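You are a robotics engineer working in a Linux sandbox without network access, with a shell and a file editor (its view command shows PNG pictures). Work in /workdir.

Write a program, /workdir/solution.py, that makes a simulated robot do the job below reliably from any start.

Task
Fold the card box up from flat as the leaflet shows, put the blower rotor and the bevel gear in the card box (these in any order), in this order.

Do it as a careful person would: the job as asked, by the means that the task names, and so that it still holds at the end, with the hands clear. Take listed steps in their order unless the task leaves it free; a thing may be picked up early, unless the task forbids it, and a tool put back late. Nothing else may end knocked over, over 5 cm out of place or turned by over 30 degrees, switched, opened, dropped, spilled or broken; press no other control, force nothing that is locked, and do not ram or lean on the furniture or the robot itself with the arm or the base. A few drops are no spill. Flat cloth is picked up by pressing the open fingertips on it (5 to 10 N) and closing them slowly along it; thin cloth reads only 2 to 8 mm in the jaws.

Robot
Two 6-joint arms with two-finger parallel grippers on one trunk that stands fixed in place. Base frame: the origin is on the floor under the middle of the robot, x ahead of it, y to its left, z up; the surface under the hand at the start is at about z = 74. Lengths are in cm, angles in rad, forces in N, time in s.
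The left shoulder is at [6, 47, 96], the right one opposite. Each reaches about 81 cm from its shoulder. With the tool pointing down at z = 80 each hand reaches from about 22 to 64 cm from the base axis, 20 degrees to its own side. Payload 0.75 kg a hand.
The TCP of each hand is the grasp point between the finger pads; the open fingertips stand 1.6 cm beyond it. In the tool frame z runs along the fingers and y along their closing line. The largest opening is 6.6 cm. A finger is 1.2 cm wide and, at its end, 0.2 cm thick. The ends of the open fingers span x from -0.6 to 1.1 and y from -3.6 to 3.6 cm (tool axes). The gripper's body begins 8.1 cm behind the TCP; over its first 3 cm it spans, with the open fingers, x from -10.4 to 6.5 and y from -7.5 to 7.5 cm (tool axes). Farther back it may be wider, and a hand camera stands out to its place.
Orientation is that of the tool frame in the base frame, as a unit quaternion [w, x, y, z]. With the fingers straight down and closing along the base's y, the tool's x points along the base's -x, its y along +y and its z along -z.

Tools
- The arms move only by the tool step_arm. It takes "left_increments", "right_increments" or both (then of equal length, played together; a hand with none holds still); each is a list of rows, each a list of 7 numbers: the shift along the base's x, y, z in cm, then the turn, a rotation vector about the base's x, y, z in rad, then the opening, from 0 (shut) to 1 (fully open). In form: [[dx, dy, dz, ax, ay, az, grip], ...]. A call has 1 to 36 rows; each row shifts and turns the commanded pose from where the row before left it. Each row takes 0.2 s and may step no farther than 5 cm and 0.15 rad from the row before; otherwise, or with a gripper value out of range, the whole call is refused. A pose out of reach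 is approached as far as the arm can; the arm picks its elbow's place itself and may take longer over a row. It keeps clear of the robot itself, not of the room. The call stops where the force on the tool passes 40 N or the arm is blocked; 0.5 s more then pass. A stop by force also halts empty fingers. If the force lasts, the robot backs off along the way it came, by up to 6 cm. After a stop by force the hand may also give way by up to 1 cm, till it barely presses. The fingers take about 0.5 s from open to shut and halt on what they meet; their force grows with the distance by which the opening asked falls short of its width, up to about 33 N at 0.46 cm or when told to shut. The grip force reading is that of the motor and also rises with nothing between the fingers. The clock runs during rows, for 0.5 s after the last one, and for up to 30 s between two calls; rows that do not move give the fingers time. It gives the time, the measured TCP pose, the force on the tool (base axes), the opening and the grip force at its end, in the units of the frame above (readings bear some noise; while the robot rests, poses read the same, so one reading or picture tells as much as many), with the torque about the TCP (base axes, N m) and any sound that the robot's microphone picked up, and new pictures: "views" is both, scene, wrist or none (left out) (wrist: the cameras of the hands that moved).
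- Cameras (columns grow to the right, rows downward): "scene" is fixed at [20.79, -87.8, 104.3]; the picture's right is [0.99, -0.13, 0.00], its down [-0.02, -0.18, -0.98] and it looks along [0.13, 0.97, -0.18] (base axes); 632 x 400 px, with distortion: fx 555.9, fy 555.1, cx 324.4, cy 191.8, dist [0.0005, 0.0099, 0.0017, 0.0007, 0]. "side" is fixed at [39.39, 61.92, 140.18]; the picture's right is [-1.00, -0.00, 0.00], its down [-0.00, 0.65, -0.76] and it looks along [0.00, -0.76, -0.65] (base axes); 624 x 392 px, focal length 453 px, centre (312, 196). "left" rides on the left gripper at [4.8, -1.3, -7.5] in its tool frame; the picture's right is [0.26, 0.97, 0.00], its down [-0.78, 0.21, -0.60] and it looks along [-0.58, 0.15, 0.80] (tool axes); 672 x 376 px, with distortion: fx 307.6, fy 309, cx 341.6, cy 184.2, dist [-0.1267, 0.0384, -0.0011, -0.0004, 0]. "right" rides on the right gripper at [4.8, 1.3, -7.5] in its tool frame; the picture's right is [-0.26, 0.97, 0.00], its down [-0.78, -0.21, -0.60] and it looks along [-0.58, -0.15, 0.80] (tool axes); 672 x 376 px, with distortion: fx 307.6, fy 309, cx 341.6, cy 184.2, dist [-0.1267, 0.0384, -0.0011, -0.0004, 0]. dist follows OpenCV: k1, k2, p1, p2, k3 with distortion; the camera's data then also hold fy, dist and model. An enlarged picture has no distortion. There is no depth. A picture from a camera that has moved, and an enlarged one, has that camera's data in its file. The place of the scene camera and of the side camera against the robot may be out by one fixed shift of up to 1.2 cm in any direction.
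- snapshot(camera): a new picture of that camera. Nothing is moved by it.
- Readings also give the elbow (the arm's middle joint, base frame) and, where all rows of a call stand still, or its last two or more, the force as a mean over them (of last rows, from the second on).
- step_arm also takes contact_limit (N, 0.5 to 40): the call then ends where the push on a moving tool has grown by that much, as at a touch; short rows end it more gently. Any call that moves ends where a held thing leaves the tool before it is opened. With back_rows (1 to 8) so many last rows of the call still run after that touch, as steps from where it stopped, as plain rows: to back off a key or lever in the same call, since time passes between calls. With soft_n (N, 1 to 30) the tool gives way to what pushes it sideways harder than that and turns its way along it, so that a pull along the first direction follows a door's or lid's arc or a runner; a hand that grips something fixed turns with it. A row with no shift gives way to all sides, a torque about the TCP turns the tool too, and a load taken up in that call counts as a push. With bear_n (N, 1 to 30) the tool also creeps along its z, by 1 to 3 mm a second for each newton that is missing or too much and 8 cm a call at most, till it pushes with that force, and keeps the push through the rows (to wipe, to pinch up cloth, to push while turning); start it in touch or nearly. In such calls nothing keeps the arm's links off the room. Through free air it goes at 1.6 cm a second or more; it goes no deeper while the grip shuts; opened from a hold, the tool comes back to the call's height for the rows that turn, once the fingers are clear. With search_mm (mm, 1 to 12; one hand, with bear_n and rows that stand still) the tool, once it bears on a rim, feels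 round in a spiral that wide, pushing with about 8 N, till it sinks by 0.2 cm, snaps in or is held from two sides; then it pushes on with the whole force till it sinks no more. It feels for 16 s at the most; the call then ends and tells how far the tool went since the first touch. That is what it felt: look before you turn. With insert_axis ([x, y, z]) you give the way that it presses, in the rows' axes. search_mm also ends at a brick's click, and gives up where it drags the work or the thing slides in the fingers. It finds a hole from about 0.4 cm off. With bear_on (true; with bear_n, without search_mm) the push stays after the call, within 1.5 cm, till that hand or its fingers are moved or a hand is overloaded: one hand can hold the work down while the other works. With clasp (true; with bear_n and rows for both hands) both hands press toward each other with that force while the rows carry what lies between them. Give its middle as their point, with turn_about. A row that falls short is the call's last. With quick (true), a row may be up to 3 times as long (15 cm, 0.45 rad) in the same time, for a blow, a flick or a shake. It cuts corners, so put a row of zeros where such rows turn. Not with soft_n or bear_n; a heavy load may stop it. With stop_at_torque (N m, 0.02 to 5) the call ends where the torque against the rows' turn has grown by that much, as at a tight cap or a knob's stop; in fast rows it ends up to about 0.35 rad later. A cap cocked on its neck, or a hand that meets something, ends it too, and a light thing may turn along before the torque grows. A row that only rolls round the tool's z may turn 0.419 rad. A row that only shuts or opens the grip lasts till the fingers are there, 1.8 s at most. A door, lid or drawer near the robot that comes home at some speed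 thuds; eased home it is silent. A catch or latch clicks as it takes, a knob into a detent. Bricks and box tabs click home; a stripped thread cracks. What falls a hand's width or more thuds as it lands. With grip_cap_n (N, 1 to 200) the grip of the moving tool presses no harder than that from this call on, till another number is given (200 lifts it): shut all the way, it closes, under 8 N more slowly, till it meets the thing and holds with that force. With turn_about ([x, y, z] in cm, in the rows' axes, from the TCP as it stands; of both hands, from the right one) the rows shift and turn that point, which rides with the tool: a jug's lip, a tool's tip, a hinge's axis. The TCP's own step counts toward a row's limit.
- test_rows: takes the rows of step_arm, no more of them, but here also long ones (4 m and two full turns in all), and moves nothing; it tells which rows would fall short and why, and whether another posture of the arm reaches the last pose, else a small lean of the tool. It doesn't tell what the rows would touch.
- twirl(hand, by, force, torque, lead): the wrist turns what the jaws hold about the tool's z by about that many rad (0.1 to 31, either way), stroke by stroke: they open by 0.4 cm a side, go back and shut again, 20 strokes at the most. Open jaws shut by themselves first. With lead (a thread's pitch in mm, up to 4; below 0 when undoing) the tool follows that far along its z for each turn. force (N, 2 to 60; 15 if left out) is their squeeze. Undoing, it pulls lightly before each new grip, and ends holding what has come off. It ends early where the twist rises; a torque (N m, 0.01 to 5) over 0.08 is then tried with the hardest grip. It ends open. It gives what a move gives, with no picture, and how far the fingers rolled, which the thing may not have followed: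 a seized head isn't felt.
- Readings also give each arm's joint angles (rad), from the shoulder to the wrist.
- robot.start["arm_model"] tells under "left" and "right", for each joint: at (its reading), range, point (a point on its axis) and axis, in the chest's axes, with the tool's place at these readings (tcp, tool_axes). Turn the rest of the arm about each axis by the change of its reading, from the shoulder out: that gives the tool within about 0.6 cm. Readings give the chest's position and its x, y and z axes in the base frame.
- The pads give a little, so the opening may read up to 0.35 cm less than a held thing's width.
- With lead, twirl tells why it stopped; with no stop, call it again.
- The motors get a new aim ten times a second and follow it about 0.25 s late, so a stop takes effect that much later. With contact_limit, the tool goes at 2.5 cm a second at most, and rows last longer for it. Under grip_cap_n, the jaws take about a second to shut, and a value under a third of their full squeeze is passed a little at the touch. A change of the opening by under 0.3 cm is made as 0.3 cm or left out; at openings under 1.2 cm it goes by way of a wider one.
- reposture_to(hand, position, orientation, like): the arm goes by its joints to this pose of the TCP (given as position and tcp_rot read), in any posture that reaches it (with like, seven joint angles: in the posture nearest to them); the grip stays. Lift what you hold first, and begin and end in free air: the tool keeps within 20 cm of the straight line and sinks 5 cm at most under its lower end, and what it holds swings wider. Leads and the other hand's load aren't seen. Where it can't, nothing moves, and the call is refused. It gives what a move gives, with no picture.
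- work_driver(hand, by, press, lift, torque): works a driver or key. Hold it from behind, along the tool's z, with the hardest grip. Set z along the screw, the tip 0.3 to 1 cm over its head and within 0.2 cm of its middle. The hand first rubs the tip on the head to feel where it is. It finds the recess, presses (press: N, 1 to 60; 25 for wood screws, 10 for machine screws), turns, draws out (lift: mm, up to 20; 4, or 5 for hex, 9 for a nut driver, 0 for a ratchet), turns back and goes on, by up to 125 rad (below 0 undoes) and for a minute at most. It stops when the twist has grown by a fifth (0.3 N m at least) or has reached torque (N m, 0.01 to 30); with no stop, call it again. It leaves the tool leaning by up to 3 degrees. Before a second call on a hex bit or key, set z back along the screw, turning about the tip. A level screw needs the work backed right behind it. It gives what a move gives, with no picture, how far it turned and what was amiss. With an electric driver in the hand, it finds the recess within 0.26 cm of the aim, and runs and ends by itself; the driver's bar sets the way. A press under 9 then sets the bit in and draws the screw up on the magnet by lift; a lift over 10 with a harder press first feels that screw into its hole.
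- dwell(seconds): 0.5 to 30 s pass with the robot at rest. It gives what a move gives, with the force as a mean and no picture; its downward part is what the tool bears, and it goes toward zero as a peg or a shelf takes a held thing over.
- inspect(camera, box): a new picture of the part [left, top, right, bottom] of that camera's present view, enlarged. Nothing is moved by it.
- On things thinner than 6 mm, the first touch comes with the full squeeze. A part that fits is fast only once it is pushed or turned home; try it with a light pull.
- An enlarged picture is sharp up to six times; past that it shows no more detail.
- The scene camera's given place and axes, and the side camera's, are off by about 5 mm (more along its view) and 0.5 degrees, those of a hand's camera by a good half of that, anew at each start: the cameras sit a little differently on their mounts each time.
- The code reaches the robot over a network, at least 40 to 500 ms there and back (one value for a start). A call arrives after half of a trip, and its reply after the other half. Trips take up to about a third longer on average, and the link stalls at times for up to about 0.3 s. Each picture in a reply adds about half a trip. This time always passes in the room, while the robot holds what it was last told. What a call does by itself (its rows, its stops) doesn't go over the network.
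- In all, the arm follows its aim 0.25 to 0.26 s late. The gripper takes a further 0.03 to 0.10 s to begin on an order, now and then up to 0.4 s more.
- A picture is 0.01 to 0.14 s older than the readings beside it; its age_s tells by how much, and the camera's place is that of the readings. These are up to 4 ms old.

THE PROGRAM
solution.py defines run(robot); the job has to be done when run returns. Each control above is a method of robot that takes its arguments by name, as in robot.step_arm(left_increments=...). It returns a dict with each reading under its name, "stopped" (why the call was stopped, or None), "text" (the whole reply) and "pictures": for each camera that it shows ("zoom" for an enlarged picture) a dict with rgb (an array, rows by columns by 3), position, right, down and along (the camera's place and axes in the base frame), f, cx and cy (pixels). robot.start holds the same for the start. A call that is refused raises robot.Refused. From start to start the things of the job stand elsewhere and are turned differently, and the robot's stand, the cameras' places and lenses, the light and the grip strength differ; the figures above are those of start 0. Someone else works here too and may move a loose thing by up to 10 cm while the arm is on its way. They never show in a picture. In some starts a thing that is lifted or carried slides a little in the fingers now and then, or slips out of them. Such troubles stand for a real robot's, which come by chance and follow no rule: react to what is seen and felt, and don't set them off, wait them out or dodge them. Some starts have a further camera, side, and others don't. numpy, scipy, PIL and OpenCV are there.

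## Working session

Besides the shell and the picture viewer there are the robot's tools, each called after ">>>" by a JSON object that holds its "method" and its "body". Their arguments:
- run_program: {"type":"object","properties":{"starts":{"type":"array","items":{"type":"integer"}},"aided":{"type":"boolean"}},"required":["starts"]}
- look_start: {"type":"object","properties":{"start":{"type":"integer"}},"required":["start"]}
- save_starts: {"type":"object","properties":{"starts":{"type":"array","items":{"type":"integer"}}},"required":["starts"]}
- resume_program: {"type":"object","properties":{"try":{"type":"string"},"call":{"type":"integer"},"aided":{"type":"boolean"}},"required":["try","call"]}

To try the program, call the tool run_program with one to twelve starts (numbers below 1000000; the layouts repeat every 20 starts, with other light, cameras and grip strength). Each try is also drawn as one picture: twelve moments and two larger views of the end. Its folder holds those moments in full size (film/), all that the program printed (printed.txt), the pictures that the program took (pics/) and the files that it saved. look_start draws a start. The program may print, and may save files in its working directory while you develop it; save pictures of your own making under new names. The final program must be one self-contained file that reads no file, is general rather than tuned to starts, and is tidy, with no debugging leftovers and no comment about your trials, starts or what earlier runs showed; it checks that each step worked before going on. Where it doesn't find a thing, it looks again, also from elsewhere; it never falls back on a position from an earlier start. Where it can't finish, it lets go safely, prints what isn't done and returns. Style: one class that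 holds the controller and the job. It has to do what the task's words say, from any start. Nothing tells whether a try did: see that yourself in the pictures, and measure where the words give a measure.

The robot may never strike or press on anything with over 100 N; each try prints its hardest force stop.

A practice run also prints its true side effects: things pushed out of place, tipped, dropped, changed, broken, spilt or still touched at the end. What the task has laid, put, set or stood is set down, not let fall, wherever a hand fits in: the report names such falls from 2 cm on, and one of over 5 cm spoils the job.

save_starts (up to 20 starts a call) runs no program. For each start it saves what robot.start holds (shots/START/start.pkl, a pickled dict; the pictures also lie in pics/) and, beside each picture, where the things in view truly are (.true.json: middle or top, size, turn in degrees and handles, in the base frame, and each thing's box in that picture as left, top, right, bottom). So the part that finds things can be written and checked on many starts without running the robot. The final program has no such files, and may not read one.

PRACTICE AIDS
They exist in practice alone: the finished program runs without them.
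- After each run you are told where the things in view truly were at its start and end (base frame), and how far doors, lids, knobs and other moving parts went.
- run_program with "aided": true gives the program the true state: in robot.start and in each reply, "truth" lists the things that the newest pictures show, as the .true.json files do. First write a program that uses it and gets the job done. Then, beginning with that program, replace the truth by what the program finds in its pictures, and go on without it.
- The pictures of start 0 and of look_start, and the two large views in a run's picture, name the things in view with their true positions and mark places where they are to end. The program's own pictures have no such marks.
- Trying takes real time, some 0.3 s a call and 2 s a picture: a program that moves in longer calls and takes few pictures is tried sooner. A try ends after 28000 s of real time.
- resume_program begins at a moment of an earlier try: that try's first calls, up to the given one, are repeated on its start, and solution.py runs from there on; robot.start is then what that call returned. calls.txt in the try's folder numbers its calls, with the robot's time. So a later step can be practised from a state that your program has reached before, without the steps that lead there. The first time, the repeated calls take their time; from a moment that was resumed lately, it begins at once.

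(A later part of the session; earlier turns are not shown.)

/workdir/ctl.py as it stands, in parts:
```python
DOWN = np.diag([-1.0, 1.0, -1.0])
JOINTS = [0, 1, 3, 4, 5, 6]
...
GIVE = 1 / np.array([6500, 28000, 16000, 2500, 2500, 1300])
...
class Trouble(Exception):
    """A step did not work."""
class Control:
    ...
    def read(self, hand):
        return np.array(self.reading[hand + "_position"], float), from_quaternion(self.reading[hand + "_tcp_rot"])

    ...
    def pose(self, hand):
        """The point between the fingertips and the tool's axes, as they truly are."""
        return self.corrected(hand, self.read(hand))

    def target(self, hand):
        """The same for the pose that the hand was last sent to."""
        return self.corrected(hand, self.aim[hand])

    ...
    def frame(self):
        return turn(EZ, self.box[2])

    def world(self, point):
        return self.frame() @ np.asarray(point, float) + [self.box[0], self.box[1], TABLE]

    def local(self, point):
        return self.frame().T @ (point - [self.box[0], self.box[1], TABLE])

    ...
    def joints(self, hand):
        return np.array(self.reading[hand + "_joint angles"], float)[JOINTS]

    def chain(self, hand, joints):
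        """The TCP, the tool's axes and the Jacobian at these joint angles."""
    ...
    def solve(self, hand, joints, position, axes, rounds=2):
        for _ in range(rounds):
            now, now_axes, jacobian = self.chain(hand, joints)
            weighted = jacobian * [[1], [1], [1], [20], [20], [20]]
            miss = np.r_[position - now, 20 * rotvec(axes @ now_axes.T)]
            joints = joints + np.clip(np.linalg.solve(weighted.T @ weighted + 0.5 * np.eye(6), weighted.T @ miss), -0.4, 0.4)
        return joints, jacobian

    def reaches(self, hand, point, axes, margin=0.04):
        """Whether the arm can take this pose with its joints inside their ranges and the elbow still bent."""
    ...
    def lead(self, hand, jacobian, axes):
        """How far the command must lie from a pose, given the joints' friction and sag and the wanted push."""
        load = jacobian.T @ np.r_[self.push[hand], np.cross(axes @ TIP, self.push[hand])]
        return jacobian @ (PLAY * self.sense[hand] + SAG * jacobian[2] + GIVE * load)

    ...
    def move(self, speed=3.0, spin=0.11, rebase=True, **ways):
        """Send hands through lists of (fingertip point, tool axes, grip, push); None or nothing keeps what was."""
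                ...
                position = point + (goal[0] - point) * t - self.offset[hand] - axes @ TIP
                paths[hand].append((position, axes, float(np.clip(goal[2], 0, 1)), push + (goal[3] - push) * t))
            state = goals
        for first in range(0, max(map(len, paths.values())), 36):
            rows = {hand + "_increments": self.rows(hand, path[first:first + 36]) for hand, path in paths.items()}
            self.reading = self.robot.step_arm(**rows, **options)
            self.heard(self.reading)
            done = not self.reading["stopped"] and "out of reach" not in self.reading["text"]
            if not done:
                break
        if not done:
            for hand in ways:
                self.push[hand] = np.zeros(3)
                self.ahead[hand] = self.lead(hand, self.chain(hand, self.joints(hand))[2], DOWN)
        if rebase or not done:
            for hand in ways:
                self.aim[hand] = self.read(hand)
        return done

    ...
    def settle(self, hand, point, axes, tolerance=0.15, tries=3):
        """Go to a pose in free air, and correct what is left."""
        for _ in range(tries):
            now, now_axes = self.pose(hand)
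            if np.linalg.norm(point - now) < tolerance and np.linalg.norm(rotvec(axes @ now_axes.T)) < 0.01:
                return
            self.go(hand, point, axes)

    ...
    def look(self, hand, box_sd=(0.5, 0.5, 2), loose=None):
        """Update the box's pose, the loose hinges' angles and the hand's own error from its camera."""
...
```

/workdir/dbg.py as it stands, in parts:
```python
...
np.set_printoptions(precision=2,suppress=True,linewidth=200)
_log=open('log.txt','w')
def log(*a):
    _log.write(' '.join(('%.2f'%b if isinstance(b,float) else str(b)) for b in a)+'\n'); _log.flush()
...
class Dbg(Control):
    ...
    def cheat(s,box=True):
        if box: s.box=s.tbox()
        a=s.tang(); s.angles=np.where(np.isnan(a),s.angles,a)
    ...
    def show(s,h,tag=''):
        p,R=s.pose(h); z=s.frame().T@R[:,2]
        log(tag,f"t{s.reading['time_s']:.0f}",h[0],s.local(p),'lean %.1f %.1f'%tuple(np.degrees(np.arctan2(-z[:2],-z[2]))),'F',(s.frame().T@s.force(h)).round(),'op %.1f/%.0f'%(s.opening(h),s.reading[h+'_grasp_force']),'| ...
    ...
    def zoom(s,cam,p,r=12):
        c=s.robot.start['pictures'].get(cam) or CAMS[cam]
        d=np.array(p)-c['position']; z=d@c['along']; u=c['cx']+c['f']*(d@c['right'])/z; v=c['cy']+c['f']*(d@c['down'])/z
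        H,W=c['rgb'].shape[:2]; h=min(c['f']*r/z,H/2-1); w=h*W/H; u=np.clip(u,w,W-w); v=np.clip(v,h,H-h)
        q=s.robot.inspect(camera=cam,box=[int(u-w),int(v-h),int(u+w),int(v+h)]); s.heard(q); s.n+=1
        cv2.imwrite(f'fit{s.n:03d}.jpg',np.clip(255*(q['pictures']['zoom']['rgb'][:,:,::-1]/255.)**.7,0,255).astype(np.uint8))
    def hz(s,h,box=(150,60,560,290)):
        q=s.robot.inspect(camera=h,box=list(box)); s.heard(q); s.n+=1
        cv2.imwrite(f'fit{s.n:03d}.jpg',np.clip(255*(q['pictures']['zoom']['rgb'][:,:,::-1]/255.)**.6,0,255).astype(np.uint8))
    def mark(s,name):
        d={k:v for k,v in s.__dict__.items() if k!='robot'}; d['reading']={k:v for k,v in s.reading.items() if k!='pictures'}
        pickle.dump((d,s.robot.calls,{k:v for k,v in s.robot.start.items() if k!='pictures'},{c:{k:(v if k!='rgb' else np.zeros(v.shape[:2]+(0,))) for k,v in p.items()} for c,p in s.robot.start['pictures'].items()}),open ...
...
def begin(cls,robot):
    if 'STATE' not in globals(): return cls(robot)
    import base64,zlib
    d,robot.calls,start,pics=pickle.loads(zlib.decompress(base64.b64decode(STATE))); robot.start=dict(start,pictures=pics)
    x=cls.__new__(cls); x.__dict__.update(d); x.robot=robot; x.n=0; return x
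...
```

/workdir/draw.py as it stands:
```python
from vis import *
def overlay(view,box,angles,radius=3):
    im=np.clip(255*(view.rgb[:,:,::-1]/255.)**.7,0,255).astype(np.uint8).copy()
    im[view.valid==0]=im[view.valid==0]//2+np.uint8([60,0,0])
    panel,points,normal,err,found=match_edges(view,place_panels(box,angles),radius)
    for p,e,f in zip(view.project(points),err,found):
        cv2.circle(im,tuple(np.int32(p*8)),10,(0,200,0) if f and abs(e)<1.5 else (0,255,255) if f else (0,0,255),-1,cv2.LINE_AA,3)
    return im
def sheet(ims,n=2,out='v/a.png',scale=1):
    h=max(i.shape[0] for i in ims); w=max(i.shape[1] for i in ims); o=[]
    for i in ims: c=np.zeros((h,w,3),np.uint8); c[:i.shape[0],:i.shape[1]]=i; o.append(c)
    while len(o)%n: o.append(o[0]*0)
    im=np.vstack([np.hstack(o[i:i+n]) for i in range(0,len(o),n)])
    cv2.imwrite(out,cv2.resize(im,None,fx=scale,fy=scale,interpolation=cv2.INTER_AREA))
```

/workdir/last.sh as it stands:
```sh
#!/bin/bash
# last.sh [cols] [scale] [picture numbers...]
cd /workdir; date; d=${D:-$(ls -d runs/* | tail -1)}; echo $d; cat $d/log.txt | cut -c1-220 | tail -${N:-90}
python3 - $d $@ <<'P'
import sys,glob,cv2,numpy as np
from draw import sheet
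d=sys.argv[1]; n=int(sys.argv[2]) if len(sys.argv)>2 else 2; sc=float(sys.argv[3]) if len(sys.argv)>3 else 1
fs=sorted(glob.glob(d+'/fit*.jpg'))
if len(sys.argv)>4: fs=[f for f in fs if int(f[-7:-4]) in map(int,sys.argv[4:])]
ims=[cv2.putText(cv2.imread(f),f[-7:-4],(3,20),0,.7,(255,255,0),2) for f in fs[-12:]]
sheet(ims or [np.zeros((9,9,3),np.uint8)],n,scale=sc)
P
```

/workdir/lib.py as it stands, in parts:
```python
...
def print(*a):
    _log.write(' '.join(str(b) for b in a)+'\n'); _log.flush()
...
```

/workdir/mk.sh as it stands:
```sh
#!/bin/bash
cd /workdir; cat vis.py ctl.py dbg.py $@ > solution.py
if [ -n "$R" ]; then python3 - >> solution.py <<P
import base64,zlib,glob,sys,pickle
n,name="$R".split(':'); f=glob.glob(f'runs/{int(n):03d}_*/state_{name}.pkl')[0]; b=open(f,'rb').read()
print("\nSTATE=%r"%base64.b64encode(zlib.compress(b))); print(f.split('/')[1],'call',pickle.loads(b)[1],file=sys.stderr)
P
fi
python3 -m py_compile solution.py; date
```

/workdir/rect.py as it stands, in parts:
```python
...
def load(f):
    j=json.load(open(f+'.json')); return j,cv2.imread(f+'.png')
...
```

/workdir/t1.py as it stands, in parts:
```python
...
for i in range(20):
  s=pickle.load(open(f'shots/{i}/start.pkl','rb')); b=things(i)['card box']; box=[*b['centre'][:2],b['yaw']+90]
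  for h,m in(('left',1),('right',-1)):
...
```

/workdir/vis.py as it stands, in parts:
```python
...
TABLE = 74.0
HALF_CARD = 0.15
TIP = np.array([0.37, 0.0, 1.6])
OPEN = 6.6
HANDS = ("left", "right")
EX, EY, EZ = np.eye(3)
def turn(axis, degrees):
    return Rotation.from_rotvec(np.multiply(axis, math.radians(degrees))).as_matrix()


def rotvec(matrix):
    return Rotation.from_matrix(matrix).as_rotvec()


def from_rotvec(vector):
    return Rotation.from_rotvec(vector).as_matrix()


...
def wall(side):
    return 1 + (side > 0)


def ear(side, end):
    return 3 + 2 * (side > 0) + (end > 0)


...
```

View /workdir/v/a.png

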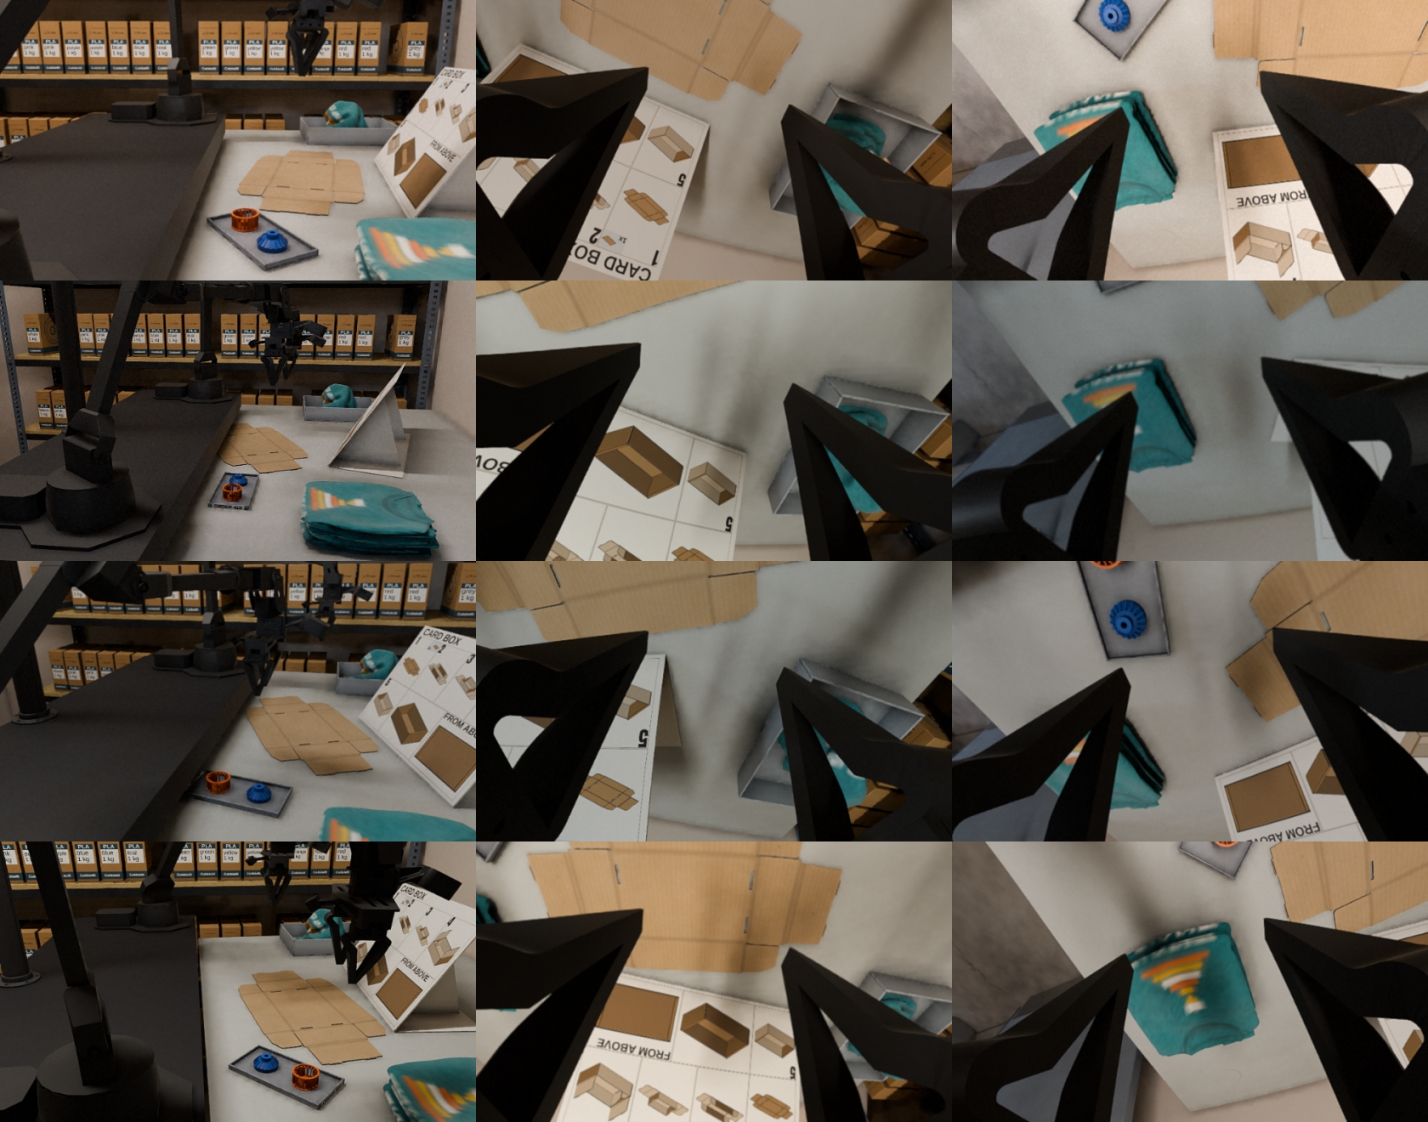

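```bash
cd /workdir; python3 - <<'P'
s=open('ctl.py').read()
s=s.replace('''        if rebase or not done:
            for hand in ways:
''','''        if not done:
            for hand in ways:
                self.push[hand] = np.zeros(3)
                self.ahead[hand] = self.lead(hand, self.chain(hand, self.joints(hand))[2], DOWN)
        if rebase or not done:
            for hand in ways:
''')
open('ctl.py','w').write(s)
P
cat > job.py <<'E'


NO_PUSH = np.zeros(3)
WALL_LENGTH = 6.25


def sin(degrees):
    return math.sin(math.radians(degrees))


def cos(degrees):
    return math.cos(math.radians(degrees))


def other(hand):
    return HANDS[hand == "left"]


def own_side(hand):
    return 1 if hand == "left" else -1


class Job(Dbg):
    def tool(self, yaw=0.0, lean_x=0.0, lean_y=0.0):
        """Tool axes: fingers down, turned by yaw, the wrist tipped toward the box's +x and +y."""
        return self.frame() @ turn(EY, lean_x) @ turn(EX, -lean_y) @ turn(EZ, yaw) @ DOWN

    def by_finger(self, point, axes, side, opening=OPEN):
        """Where the hand must be for the lowest corner of its finger on this side to be at a point of the box's frame."""
        across = axes[:, 1] * np.sign(axes[:, 1] @ self.frame() @ side)
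        return self.world(point) + 0.5 * abs(axes[2, 0]) * EZ - across * opening / 2

    def leaning(self, hand, points, yaw, least, lean_x=0.0):
        """The tool's axes with the least lean toward the hand's own side that reaches all these points."""
        for lean in range(least, 50, 4):
            axes = self.tool(yaw, lean_x, lean * own_side(hand))
            if all(self.reaches(hand, self.world(point), axes) for point in points):
                break
        return axes

    def travel(self, hand, point, axes, grip, height=12):
        """Up, across and down."""
        start = self.target(hand)[0]
        high = [np.r_[p[:2], max(p[2], TABLE + height)] for p in (start, point)]
        self.move(**{hand: [(None, None, None, NO_PUSH), (high[0],), (high[1], axes, grip), (point,)]})

    def press(self, newtons, **spots):
        """Put shut fingertips down on the card, each on its (spot, tool axes), and keep them pressing."""
        for hand, (spot, axes) in spots.items():
            self.travel(hand, self.by_finger([*spot, 1.3], axes, EX, 0), axes, 0)
        self.move(rebase=False, **{hand: [(self.target(hand)[0] - 0.9 * EZ,), (None, None, None, -newtons * EZ)] for hand in spots})
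        for _ in range(3):
            off = {hand: (self.pose(hand)[0] - self.target(hand)[0]) * EZ for hand in spots}
            if max(abs(d[2]) for d in off.values()) < 0.15:
                break
            self.move(rebase=False, **{hand: [(self.target(hand)[0] + off[hand],)] for hand in spots})
        for hand in spots:
            self.show(hand, 'press')

    def hold(self, hand, spot, yaw=None):
        yaw = 90 * own_side(hand) if yaw is None else yaw
        self.press(17, **{hand: (spot, self.leaning(hand, [[*spot, 0], [*spot, 12]], yaw, 30))})

    def slide(self, hands, box):
        """Drag the card to a new pose under the fingertips that press on it."""
        spots = {hand: self.local(self.target(hand)[0]) for hand in hands}
        start, ways = self.box.copy(), {hand: [] for hand in hands}
        for t in np.linspace(0.25, 1, 4):
            self.box = start + (box - start) * t
            for hand in hands:
                ways[hand].append((self.world(spots[hand]),))
        self.move(speed=1.2, rebase=False, **ways)
        for hand in hands:
            self.show(hand, 'slid')

    def scoop(self, hand, hinge, out, length, axes, top, loose):
        """Catch a flat panel's edge with one finger's tip and turn it up, so that it springs back to a gap over the table."""
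        def at(radius, height):
            return self.by_finger([*hinge, height] + out * radius, axes, out)

        self.travel(hand, at(length + 0.5, 3.5), axes, 1, 5)
        self.look(hand, (0.7, 0.7, 2), loose)
        inward, holder = -self.frame() @ out, other(hand)
        down = self.push[holder] * EZ
        self.settle(hand, at(length + 0.45, 0.6), axes)
        self.move(rebase=False, **{hand: [(at(length + 0.45, 0), axes), (None, None, None, -10 * EZ)]})
        self.move(rebase=False, **{hand: [(at(length, 0), None, None, 11 * inward - 10 * EZ), ()],
                                   holder: [(None, None, None, down - 3 * inward)]})
        self.show(hand, 'edge')
        arc = [(a, min(6 + 0.4 * a, 12)) for a in (0, 3, 7, *range(12, top + 1, 6))]
        self.move(rebase=False, **{hand: [(at(length * cos(a), length * sin(a)), None, None, n * (inward * cos(a) - EZ * sin(a) / 2)) for a, n in arc],
                                   holder: [(None, None, None, down - 0.4 * n * inward) for _, n in arc]})
        self.show(hand, 'up')
        self.move(rebase=False, **{hand: [(at(length + 1, length * sin(top)), None, None, NO_PUSH), (at(length + 1.5, 6),)],
                                   holder: [(None, None, None, down)]})
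        self.aim[hand] = self.read(hand)

    def open_wall(self, side):
        index, out = wall(side), side * EX
        self.hold("right", (-4, -6) if side > 0 else (2.5, -6), -90 if side > 0 else 0)
        for _ in range(5):
            axes = self.leaning("left", [[9.7 * side, -6, 1]], 90, 0, 15 * side)
            self.scoop("left", (6.65 * side, -6), out, WALL_LENGTH, axes, 36, {index: 2})
            self.angles[index] = 8
            self.look("left", (0.7, 0.7, 3), {index: 8})
            self.show("left", 'scooped')
            if self.angles[index] > 9:
                return
        raise Trouble("a long wall would not come up")

    def sweep_wall(self, side, peak):
        index, out, hinge = wall(side), side * EX, np.array([6.65 * side, 0.5, HALF_CARD])
        axes = self.tool(90, 15 * side, 20)

        def at(radius, height):
            return self.by_finger(hinge + out * radius + height * EZ, axes, out)

        def carrying(a, gap=-0.25):
            if a > 75:
                return at(4.9 * cos(a) + 0.15 * sin(a), 4.9 * sin(a) - 0.15 * cos(a))
            below = min(1.35, WALL_LENGTH * sin(a) - 0.15)
            return at(WALL_LENGTH * cos(a) - below * 0.27 + gap, WALL_LENGTH * sin(a) - below)

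        self.travel("left", carrying(self.angles[index], 1.2) + 4 * EZ, axes, 1, 7)
        self.look("left", (0.7, 0.7, 2), {index: 3})
        start = self.angles[index]
        self.settle("left", carrying(start, 0.8), axes)
        self.show("left", 'start')
        for part in np.array_split(np.linspace(start, peak, 16), 4):
            self.move(speed=1.2, rebase=False, left=[(carrying(a),) for a in part]); self.show("left", part[-1]); log('     miss',self.frame().T@(self.pose("left")[0]-self.target("left")[0]))
        self.zoom('scene', self.world([0, 0, 3]), 14)
        self.move(speed=1.5, left=[(carrying(a, 0.5),) for a in np.linspace(peak, 65, 6)] + [(at(3.5, 9),)])
        self.angles[index] = 0.55 * (peak - 10)
        self.look("left", (0.7, 0.7, 3), {index: 10})
        self.show("left", 'swept')

    def fold_ear(self, side, end, peak=155):
        """The inner finger pushes the ear round from outside, then both fingers pinch it toward its wall."""
        hand, index, inner = HANDS[end < 0], ear(side, end), -side * EX
        axes = self.leaning(hand, [[11 * side, 13.5 * end, 2.5], [6 * side, 7 * end, 2.5]], 90 * end, 20)

        def at(x, y, z=2.6, opening=OPEN):
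            return self.by_finger([x * side, y * end, z], axes, inner, opening)

        self.travel(hand, at(9.5, 13.5, 8, 0), axes, 0.0, 9)
        self.look(hand, (0.7, 0.7, 2), {wall(side): 4, index: 6})
        self.move(speed=1.5, **{hand: [(at(9.5, 14, 2.6, 0),), (at(6.5, 14.7, 2.6, 0),), (at(4.0, 14.0, 2.6, 0),), (at(2.6, 12.5, 2.6, 0),)]})
        self.show(hand, 'ear60')
        self.move(speed=1.0, **{hand: [(at(2.4, 12.3), None, 1), (at(2.2, 10.5),), (at(2.4, 8),)]})
        self.show(hand, 'ear120')
        gap = 3.1 * math.tan(math.radians(180 - peak)) + 0.35
        self.move(speed=0.8, **{hand: [(at(6.8 - g, 8, 2.6, g), None, g / OPEN) for g in np.linspace(4.4, gap, 4)] + [()]})
        self.show(hand, 'pinched'); self.hz(hand)
        self.move(speed=1.2, **{hand: [(at(2.0, 8.5), None, 1), (at(2.0, 11),), (at(2.2, 13),), (at(2.2, 13, 9),)]})
        self.angles[index] = 0.55 * (peak - 10)
        self.look(hand, (0.7, 0.7, 3), {wall(side): 5, index: 10})
        self.show(hand, 'ear')
E
cat > e16.py <<'E'
def run_(robot):
    x=begin(Job,robot); x.cheat(); W=x.world
    x.press(10,left=((0,8),x.tool(90,0,20)),right=((0,-14),x.tool(-90,0,-30)))
    x.slide(HANDS,np.array([32,17,0.]))
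    x.travel('left',W([5,2,12]),x.tool(90,0,10),1); x.look('left',(1.5,1.5,4))
    x.open_wall(1); x.mark('a')
    x.hold('right',(-1.5,-6.5)); x.sweep_wall(1,165); x.mark('b')
    x.slide(['right'],x.box+[38.5-x.box[0],0,0])
    x.travel('left',W([-6,0,12]),x.tool(90,0,10),1); x.look('left',(1.5,1.5,4))
    x.open_wall(-1); x.mark('c')
    x.hold('right',(1.0,-6.5)); x.sweep_wall(-1,165); x.mark('d')
    x.fold_ear(1,1); x.fold_ear(-1,1); x.mark('e')
E
./mk.sh job.py e16.py
```

```text
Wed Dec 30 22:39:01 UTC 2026
```

>>> {"method": "run_program", "body": {"starts": [10], "aided": true}}

```text
start 10: the program ran to its end; ended at 135 s after 89 calls; force stops 2, the hardest at 47 N; side effects: none; picture: runs/038_start10/film.png
truly, at the start (base frame, cm): card box middle [35.0, 14.2, 74.1], turned -90.0 degrees; blower rotor middle [31.6, -16.5, 75.7], turned -112.0 degrees; card box inside top [35.4, 14.2, 74.3], turned -90.0 degrees; bevel gear middle [39.0, -19.6, 75.6], turned -112.0 degrees; card box left back ear middle [44.8, 27.6, 74.1], turned to 0.0 degrees (shut 90.0, open 0.0); card box left outer wall middle [35.1, 28.2, 74.1], turned to 0.0 degrees (shut 90.0, open 0.0); card box left wall top middle [35.1, 31.7, 74.1], turned to 0.0 degrees (shut 90.0, open 0.0); card box back wall middle [44.9, 14.2, 74.1], turned to 0.0 degrees (shut 90.0, open 0.0); card box left inner wall middle [35.1, 35.1, 74.1], turned to 0.0 degrees (shut 90.0, open 0.0); card box right inner wall middle [35.0, -6.7, 74.1], turned to 0.0 degrees (shut 90.0, open 0.0); order tray middle [35.3, -18.0, 74.6], turned -112.0 degrees; card box right wall top middle [35.0, -3.3, 74.1], turned to 0.0 degrees (shut 90.0, open 0.0); card box right outer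 wall middle [35.0, 0.2, 74.1], turned to 0.0 degrees (shut 90.0, open 0.0); card box left front ear middle [25.4, 27.7, 74.1], turned to 0.0 degrees (shut 90.0, open 0.0); card box right front ear middle [25.3, 0.7, 74.1], turned to 0.0 degrees (shut 90.0, open 0.0); card box right back ear middle [44.7, 0.7, 74.1], turned to 0.0 degrees (shut 90.0, open 0.0)
truly, at the end (base frame, cm): card box middle [39.0, 18.4, 74.2], turned -74.0 degrees; blower rotor middle [31.6, -16.5, 75.7], turned -112.0 degrees; card box inside top [39.4, 18.5, 74.3], turned -74.0 degrees; bevel gear middle [39.0, -19.6, 75.6], turned -112.0 degrees; card box right outer wall middle [42.9, 4.9, 74.2], turned to -0.0 degrees (shut 90.0, open 0.0); card box front wall middle [29.6, 15.7, 74.2], turned to 0.0 degrees (shut 90.0, open 0.0); card box right front ear middle [33.4, 2.8, 74.2], turned to 0.1 degrees (shut 90.0, open 0.0); card box right wall top middle [43.8, 1.6, 74.2], turned to 0.1 degrees (shut 90.0, open 0.0); card box right back ear middle [50.2, 7.6, 77.0], turned to -1.1 degrees (shut 90.0, open 0.0); card box back wall middle [46.5, 20.5, 77.1], turned to 69.3 degrees (shut 90.0, open 0.0); card box right inner wall middle [44.7, -1.7, 74.2], turned to -0.0 degrees (shut 90.0, open 0.0); card box left front ear middle [26.0, 28.7, 74.2], turned to 0.5 degrees (shut 90.0, open 0.0); card box left outer wall middle [35.2, 31.9, 74.2], turned to 0.0 degrees (shut 90.0, open 0.0); card box left back ear middle [42.8, 33.5, 77.0], turned to -1.0 degrees (shut 90.0, open 0.0); card box left wall top middle [34.2, 35.2, 74.2], turned to -0.0 degrees (shut 90.0, open 0.0); card box left inner wall middle [33.3, 38.5, 74.2], turned to -0.0 degrees (shut 90.0, open 0.0)
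truly, parts that move: card box left back ear turns from 90 (shut) to 0 (open) degrees: 0 at the start, -1.4 to 0 on the way, -1 at the end; card box left outer wall turns from 90 (shut) to 0 (open) degrees: 0 at the start, 0 to 0.1 on the way, 0 at the end; card box left wall top turns from 90 (shut) to 0 (open) degrees: 0 at the start, 0 to 0 on the way, -0 at the end; card box back wall turns from 90 (shut) to 0 (open) degrees: 0 at the start, 0 to 135.2 on the way, 69.3 at the end; card box left inner wall turns from 90 (shut) to 0 (open) degrees: 0 at the start, 0 to 0 on the way, -0 at the end; card box right inner wall turns from 90 (shut) to 0 (open) degrees: 0 at the start, 0 to 0 on the way, -0 at the end; card box right wall top turns from 90 (shut) to 0 (open) degrees: 0 at the start, 0 to 0.2 on the way, 0.1 at the end; card box right outer wall turns from 90 (shut) to 0 (open) degrees: 0 at the start, 0 to 0 on the way, -0 at the end
```

```bash
cd /workdir; N=120 ./last.sh 3 .7
```

```text
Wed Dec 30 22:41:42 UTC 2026
runs/038_start10
press t12 l [-0.2   8.1   0.33] lean 0.4 19.9 F [-3.  3. 17.] op 0.0/25 |  box[35.1 14.1  0. ] t0
press t12 r [ -0.03 -13.99   0.45] lean 0.4 -29.9 F [-1. -4. 13.] op 0.0/26 |  box[35.1 14.1  0. ] t0
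slid t14 l [0.27 7.94 0.42] lean -0.6 20.0 F [ 5. -4.  3.] op 0.0/25 |  box[33.6 15.9  1. ] t0
slid t14 r [  1.69 -15.06   0.49] lean -0.8 -29.9 F [ 2. -7. 13.] op 0.0/26 |  box[33.6 15.9  1. ] t0
 look1 l 0.99 149 box [33.14 16.43 -1.87] d [-0.13  0.06  0.05] w [-2.8  0.4  1.3] 
press t23 r [-4.44 -6.23  0.5 ] lean 1.4 -30.6 F [ -3. -10.  25.] op 0.0/26 |  box[33.1 16.3  0. ] t0
 look2 l 0.93 193 box [33.37 16.94 -1.86] d [-0.17 -0.03  0.06] w [-2.4 -0.2  1.5] 
edge t32 l [ 9.6  -5.86  1.02] lean 15.8 -0.9 F [21. -4.  5.] op 6.6/1 |  box[33.1 16.3  0. ] t0
up t35 l [ 8.04 -5.39  4.72] lean 17.7 -0.3 F [19. -3. -0.] op 6.6/0 | B35 box[32.5 16.7  1. ] t0
 look3 l 0.70 141 box [32.91 17.31 -0.84] d [-0.08 -0.1   0.16] w [-2.3 -0.2  1.4] B12
scooped t36 l [10.78 -6.61  8.02] lean 16.3 0.5 F [-9.  6.  1.] op 6.6/0 | B12 box[32.5 16.7  1. ] t0
MARK a call 20
press t43 r [-1.32 -7.41  0.51] lean 0.8 -29.1 F [ 1.  2. 13.] op 0.0/26 | B12 box[32.6 16.6  1. ] t0
 look4 l 0.82 64 box [32.47 17.21 -1.54] d [-0.   -0.08  0.14] w [-2.1 -0.3  1.5] B11
start t48 l [10.14  0.55  1.3 ] lean 14.9 21.0 F [-6.  2.  2.] op 6.6/0 | B12 box[32.6 16.6  1. ] t0
42.14 t49 l [8.   1.06 3.55] lean 14.8 20.7 F [ 9. -2. -6.] op 6.6/0 | B31 box[32.  16.6  3. ] t0
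     miss [ 0.52  0.59 -0.47]
83.09 t51 l [5.29 1.3  5.8 ] lean 13.9 21.0 F [ 9. -1. -4.] op 6.6/0 | B59 box[31.5 16.7  5. ] t0
     miss [ 1.09  0.84 -0.22]
124.05 t52 l [2.36 0.89 5.68] lean 13.1 21.6 F [10. -1.  1.] op 6.6/0 | B87 box[31.4 16.7  6. ] t0
     miss [1.52 0.42 0.37]
165.00 t54 l [0.16 0.49 3.1 ] lean 13.1 22.0 F [ 5.  1. 13.] op 6.6/0 | B135 rb-1 lb-1 box[31.4 16.7  6. ] t0
     miss [1.39 0.03 0.52]
 look6 l 0.90 109 box [31.35 17.25  3.79] d [ 0.2  -0.09  0.17] w [-2.1 -0.2  1. ] B69
swept t58 l [ 8.28 -0.33  9.87] lean 17.3 19.5 F [-1.  1. -4.] op 6.6/0 | B71 rb-1 lb-1 box[31.2 16.7  7. ] t0
MARK b call 34
slid t61 r [-4.54 -5.27  0.46] lean 1.6 -27.6 F [-11.  -4.  23.] op 0.0/26 | B70 rb-1 lb-1 box[34.2 18.5  9. ] t0
 look7 l 0.99 124 box [34.92 18.56  6.54] d [ 0.35 -0.14 -0.03] w [-2.4 -0.   0.7] B69
press t72 r [ 1.74 -6.35  0.16] lean 1.1 -37.5 F [ -8. -10.  24.] op 0.0/26 | B69 rb-1 lb-1 box[36.8 17.9 11. ] t0
  # ["left hand out of reach, approached as far as the arm can: row 7 (row 7: the arm can't take that pose from this posture; short by 1.7 cm and 0.087 rad)"]
 look8 l 0.58 36 box [36.44 18.74  7.25] d [ 0.07 -0.17  0.01] w [-2.5  0.4  0.8] B69
  # ["left hand out of reach, approached as far as the arm can: row 1 (row 1: the arm would meet the robot's body; short by 0.6 cm and 0.017 rad)"]
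  # ["left hand out of reach, approached as far as the arm can: row 1 (row 1: the arm would meet the robot's body; short by 1.7 cm and 0.07 rad)"]
  # ["left hand out of reach, approached as far as the arm can: row 1 (row 1: the arm would meet the robot's body; short by 1.7 cm and 0.07 rad)"]
  # ["left hand out of reach, approached as far as the arm can: row 1 (row 1: the arm would meet the robot's body; short by 2.0 cm and 0.07 rad)"]
  # ['stopped in row 4 (left hand): the force on the tool passed its limit at 47 N (the readings are from after the stop); the commanded pose is now the measured one']
edge t81 l [-8.21 -4.29  1.38] lean -11.6 35.1 F [ 1. -0.  1.] op 6.6/0 | B69 lf1 rb-1 lb-1 box[36.9 18.  12. ] t0
up t84 l [-5.66 -3.86  4.56] lean -14.6 31.8 F [ 1. -0.  0.] op 6.6/0 | B69 lf1 rb-1 lb-1 box[36.4 17.1 12. ] t0
 look9 l 0.54 33 box [36.14 18.36  8.16] d [ 0.12 -0.1   0.02] w [-2.4  0.3  0.8] F8 B69
scooped t86 l [-10.87  -4.83   7.18] lean -12.0 34.5 F [ 2. -4. -2.] op 6.6/0 | B69 lf1 rb-1 lb-1 box[36.5 17.2 12. ] t0
  # ["left hand out of reach, approached as far as the arm can: row 3 (row 3: the arm can't take that pose from this posture; short by 0.8 cm and 0.087 rad)"]
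 look10 l 0.58 35 box [36.06 18.34  7.99] d [ 0.14 -0.1  -0.06] w [-2.3  0.5  0.8] F8 B69
  # ["left hand out of reach, approached as far as the arm can: row 1 (row 1: the arm can't take that pose from this posture; short by 0.9 cm and 0.087 rad)"]
  # ["left hand out of reach, approached as far as the arm can: row 1 (row 1: the arm can't take that pose from this posture; short by 0.8 cm and 0.087 rad)"]
  # ["left hand out of reach, approached as far as the arm can: row 1 (row 1: the arm can't take that pose from this posture; short by 0.7 cm and 0.087 rad)"]
  # ["left hand out of reach, approached as far as the arm can: row 1 (row 1: the arm can't take that pose from this posture; short by 0.9 cm and 0.087 rad)"]
  # ["left hand out of reach, approached as far as the arm can: row 1 (row 1: the arm can't take that pose from this posture; short by 1.7 cm and 0.017 rad)"]
edge t94 l [-10.37  -4.67   5.97] lean -12.0 32.1 F [-1.  3.  2.] op 6.6/0 | B69 lf1 rb-1 lb-1 box[36.5 17.2 12. ] t0
  # ['right hand out of reach, approached as far as the arm can: row 5 (row 5: joint 2 at its end (1 is at the shoulder); short by 0.8 cm and 0.035 rad)']
up t96 l [-7.45 -5.66  2.23] lean -14.9 32.7 F [-1. -1. -4.] op 6.6/0 | B69 lf1 rb-1 lb-1 box[36.4 17.2 12. ] t0
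  # ["left hand out of reach, approached as far as the arm can: row 2 (row 2: the arm would meet the robot's body; short by 1.2 cm and 0.0 rad)", 'right hand out of reach, approached as far as the arm can: row 2 (row 2: 
 look11 l 0.88 15 box [36.49 18.4   8.04] d [ 0.06 -0.11 -0.03] w [-2.3  0.5  0.9] F7 B69
scooped t97 l [-8.2  -5.38  2.4 ] lean -14.8 32.3 F [-3.  3.  2.] op 6.6/0 | B69 lf1 rb-1 lb-1 box[36.4 17.2 12. ] t0
 look12 l 0.88 86 box [37.   16.79  9.03] d [-0.04  0.19  0.28] w [-0.9  1.   1.3] F6 B69
  # ["left hand out of reach, approached as far as the arm can: row 1 (row 1: the arm would meet the robot's body; short by 0.3 cm and 0.0 rad)"]
  # ["left hand out of reach, approached as far as the arm can: row 1 (row 1: the arm would meet the robot's body; short by 0.4 cm and 0.017 rad)"]
edge t107 l [-10.01  -6.17   1.29] lean -15.3 -0.1 F [-19.   9.  23.] op 6.6/0 | B69 lf1 rb-1 lb-1 box[36.2 17.2 11. ] t0
up t110 l [-6.29 -5.16  4.06] lean -16.1 -1.4 F [-5. -0. -7.] op 6.5/0 | B69 lf1 rb-1 lb-1 box[38.1 18.  14. ] t0
 look13 l 0.94 100 box [38.65 17.2  11.49] d [-0.34  0.11  0.21] w [-0.9  1.6  1.4] F3 B69
scooped t111 l [-13.26  -6.15   7.01] lean -14.3 1.1 F [ 2. -4. -2.] op 6.6/0 | B69 lf1 rb-1 lb-1 box[38.2 18.1 14. ] t0
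 look14 l 1.00 102 box [38.6  17.38 11.45] d [-0.33  0.08  0.1 ] w [-1.   1.5  1.3] F2 B69
edge t120 l [-10.19  -6.08   1.18] lean -15.8 0.5 F [-16.   4.  14.] op 6.6/1 | B69 lf1 rb-1 lb-1 box[38.2 18.1 14. ] t0
up t122 l [-7.21 -5.05  3.85] lean -16.4 -1.5 F [-7.  1. -7.] op 6.5/0 | B69 lf1 rb-1 lb-1 box[38.7 18.2 15. ] t0
 look15 l 0.98 133 box [39.07 17.44 12.59] d [-0.42  0.07  0.1 ] w [-0.8  1.6  1.3] F2 B69
scooped t124 l [-11.82  -5.99   6.83] lean -15.3 0.8 F [ 1. -6. -1.] op 6.6/0 | B69 lf1 rb-1 lb-1 box[38.7 18.3 15. ] t0
 look16 l 1.00 102 box [39.05 17.55 12.48] d [-0.41  0.05  0.04] w [-0.9  1.4  1.3] F2 B69
edge t131 l [-10.07  -6.16   1.07] lean -15.4 0.3 F [-15.   5.  13.] op 6.6/0 | B69 lf1 rb-1 lb-1 box[38.7 18.3 15. ] t0
  # ['stopped in row 6 (left hand): the arm was blocked (hand on the other arm); the commanded pose is now the measured one']
up t133 l [-9.01 -6.08  1.6 ] lean -15.7 -0.4 F [-0.  2.  2.] op 6.6/0 | B69 lf0 rb-1 lb-1 box[39.  18.4 16. ] t0
 look17 l 0.95 100 box [39.38 17.53 13.39] d [-0.47  0.05  0.06] w [-0.6  1.4  1.3] F2 B69
scooped t134 l [-12.28  -5.19   5.64] lean -15.5 -1.2 F [-0. -1. -3.] op 6.6/0 | B69 lf0 rb-1 lb-1 box[39.  18.4 16. ] t0
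Traceback (most recent call last):
  File "solution.py", line 552, in run
    try: run_(Counted(robot))
         ~~~~^^^^^^^^^^^^^^^^
  File "solution.py", line 720, in run_
    x.open_wall(-1); x.mark('c')
    ~~~~~~~~~~~^^^^
  File "solution.py", line 662, in open_wall
    raise Trouble("a long wall would not come up")
<run_path>.Trouble: a long wall would not come up
```

```bash
cd /workdir; cat > off.py <<'E'
import pickle,numpy as np,os
src=open('vis.py').read()+open('ctl.py').read()+open('dbg.py').read().replace("open('log.txt','w')","__import__('sys').stdout")+open('job.py').read()
exec(src)
class Fake:
    def __init__(s,i): s.start=pickle.load(open(f'shots/{i}/start.pkl','rb'))
def job(i=10): return Job(Fake(i))
E
cat > t3.py <<'E'
from off import *
x=job()
for h in HANDS: print(np.array(x.robot.start['arm_model'][h]['range'])[JOINTS].T)
def sol(h,p,axes):
    j=x.joints(h); s,sa=x.read(h); pos=p-axes@TIP; sw=rotvec(axes@sa.T)
    for t in np.linspace(.1,1,10): j,J=x.solve(h,j,s+(pos-s)*t,from_rotvec(sw*t)@sa,4)
    C=(J*GIVE)@J.T
    return j,np.linalg.norm(x.chain(h,j)[0]-pos).round(2),np.diag(C)[:3]
for cy in (10,17,24):
  for hd in (0,10):
    x.box=np.array([38.5,cy,hd])
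    for lx,ly in((-15,0),(-15,10),(-15,20)):
        print(cy,hd,lx,ly,*sol('left',x.world([-10,-4,1]),x.tool(90,lx,ly)))
for cy in (10,17,24):
    x.box=np.array([32,cy,0]); print('back',cy,*sol('left',x.world([10,-4,1]),x.tool(90,15,10)))
    for cx in (32,38.5):
      x.box[0]=cx
      for l in (30,38,46): print('hold',cx,cy,l,*sol('right',x.world([1.5 if cx>35 else -1.5,-6.5,.4]),x.tool(-90,0,-l)))
E
python3 t3.py
```

```text
[[-3.05 -1.82  0.03 -3.05 -1.83 -3.05]
 [ 3.05  1.22  3.11  3.05  2.2   3.05]]
[[-3.05 -1.82  0.03 -3.05 -1.83 -3.05]
 [ 3.05  1.22  3.11  3.05  2.2   3.05]]
10 0 -15 0 [ 1.18  0.63  1.71 -0.37  0.73  3.01] 0.0 [0.34 0.33 0.11]
10 0 -15 10 [ 1.14  0.56  1.87 -0.36  0.46  2.99] 0.0 [0.3  0.33 0.12]
10 0 -15 20 [ 1.09  0.52  2.   -0.31  0.19  2.9 ] 0.0 [0.28 0.31 0.14]
10 10 -15 0 [ 1.18  0.7   1.57 -0.35  0.84  3.15] 0.0 [0.38 0.33 0.12]
10 10 -15 10 [ 1.16  0.62  1.75 -0.39  0.57  3.19] 0.0 [0.33 0.33 0.13]
10 10 -15 20 [ 1.13  0.57  1.91 -0.53  0.29  3.31] 0.0 [0.3  0.33 0.14]
17 0 -15 0 [ 1.1   0.49  2.   -0.44  0.58  3.03] 0.0 [0.25 0.34 0.09]
17 0 -15 10 [ 1.05  0.44  2.13 -0.45  0.32  3.01] 0.0 [0.22 0.33 0.09]
17 0 -15 20 [ 0.98  0.41  2.25 -0.14  0.05  2.64] 0.03 [0.25 0.27 0.12]
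17 10 -15 0 [ 1.11  0.55  1.88 -0.41  0.68  3.17] 0.0 [0.28 0.34 0.09]
17 10 -15 10 [ 1.08  0.48  2.03 -0.48  0.42  3.23] 0.0 [0.24 0.34 0.1 ]
17 10 -15 20 [ 1.04  0.45  2.16 -0.81  0.15  3.52] 0.0 [0.24 0.32 0.1 ]
24 0 -15 0 [ 1.    0.37  2.24 -0.54  0.44  3.05] 0.0 [0.18 0.33 0.06]
24 0 -15 10 [ 0.93  0.33  2.36 -0.58  0.18  3.03] 0.0 [0.16 0.32 0.07]
24 0 -15 20 [0.84 0.32 2.43 1.82 0.05 0.55] 0.34 [0.26 0.23 0.07]
24 10 -15 0 [ 1.02  0.42  2.14 -0.49  0.54  3.19] 0.0 [0.2  0.34 0.07]
24 10 -15 10 [ 0.98  0.37  2.27 -0.62  0.28  3.28] 0.0 [0.18 0.33 0.07]
24 10 -15 20 [ 0.91  0.35  2.39  0.78 -0.06  1.82] 0.11 [0.3  0.18 0.09]
back 10 [0.73 0.98 1.02 0.32 1.24 2.2 ] 0.0 [0.44 0.38 0.16]
hold 32 10 30 [1.01 0.75 1.59 0.68 0.43 2.01] 0.0 [0.54 0.21 0.18]
hold 32 10 38 [0.98 0.75 1.68 1.22 0.37 1.46] 0.0 [0.56 0.18 0.17]
hold 32 10 46 [0.96 0.76 1.76 1.75 0.44 0.92] 0.0 [0.52 0.2  0.2 ]
hold 38.5 10 30 [0.87 0.9  1.29 0.58 0.63 2.02] 0.0 [0.55 0.28 0.21]
hold 38.5 10 38 [0.83 0.88 1.39 0.93 0.54 1.67] 0.0 [0.57 0.25 0.21]
hold 38.5 10 46 [0.8  0.89 1.47 1.32 0.54 1.26] 0.0 [0.56 0.25 0.21]
back 17 [0.62 0.82 1.33 0.33 1.12 2.05] 0.0 [0.38 0.37 0.13]
hold 32 17 30 [1.08 0.92 1.24 0.46 0.56 2.32] 0.0 [0.61 0.23 0.23]
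hold 32 17 38 [1.06 0.89 1.36 0.84 0.41 1.93] 0.0 [0.65 0.19 0.22]
hold 32 17 46 [1.04 0.89 1.46 1.42 0.38 1.35] 0.0 [0.66 0.17 0.22]
hold 38.5 17 30 [0.95 1.1  0.86 0.42 0.79 2.27] 0.0 [0.64 0.3  0.26]
hold 38.5 17 38 [0.92 1.05 1.02 0.69 0.63 2.01] 0.0 [0.65 0.26 0.26]
hold 38.5 17 46 [0.89 1.04 1.14 1.06 0.54 1.64] 0.0 [0.67 0.24 0.25]
back 24 [0.5  0.72 1.54 0.32 1.05 1.91] 0.0 [0.33 0.35 0.11]
hold 32 24 30 [1.14 1.19 0.68 0.29 0.81 2.56] 0.0 [0.74 0.24 0.29]
hold 32 24 38 [1.12 1.1  0.91 0.52 0.57 2.33] 0.0 [0.73 0.21 0.29]
hold 32 24 46 [1.1  1.07 1.06 0.93 0.42 1.92] 0.0 [0.77 0.17 0.28]
hold 38.5 24 30 [1.01 1.26 0.42 0.3  0.95 2.47] 3.84 [0.63 0.32 0.21]
hold 38.5 24 38 [0.99 1.55 0.   0.4  1.04 2.46] 0.73 [0.74 0.28 0.33]
hold 38.5 24 46 [0.97 1.31 0.57 0.7  0.69 2.12] 0.0 [0.76 0.25 0.33]
```

```bash
cd /workdir; N=1 ./last.sh 3 .75 4 5 6 7 13 17
```

```text
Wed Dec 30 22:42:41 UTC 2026
runs/038_start10
```

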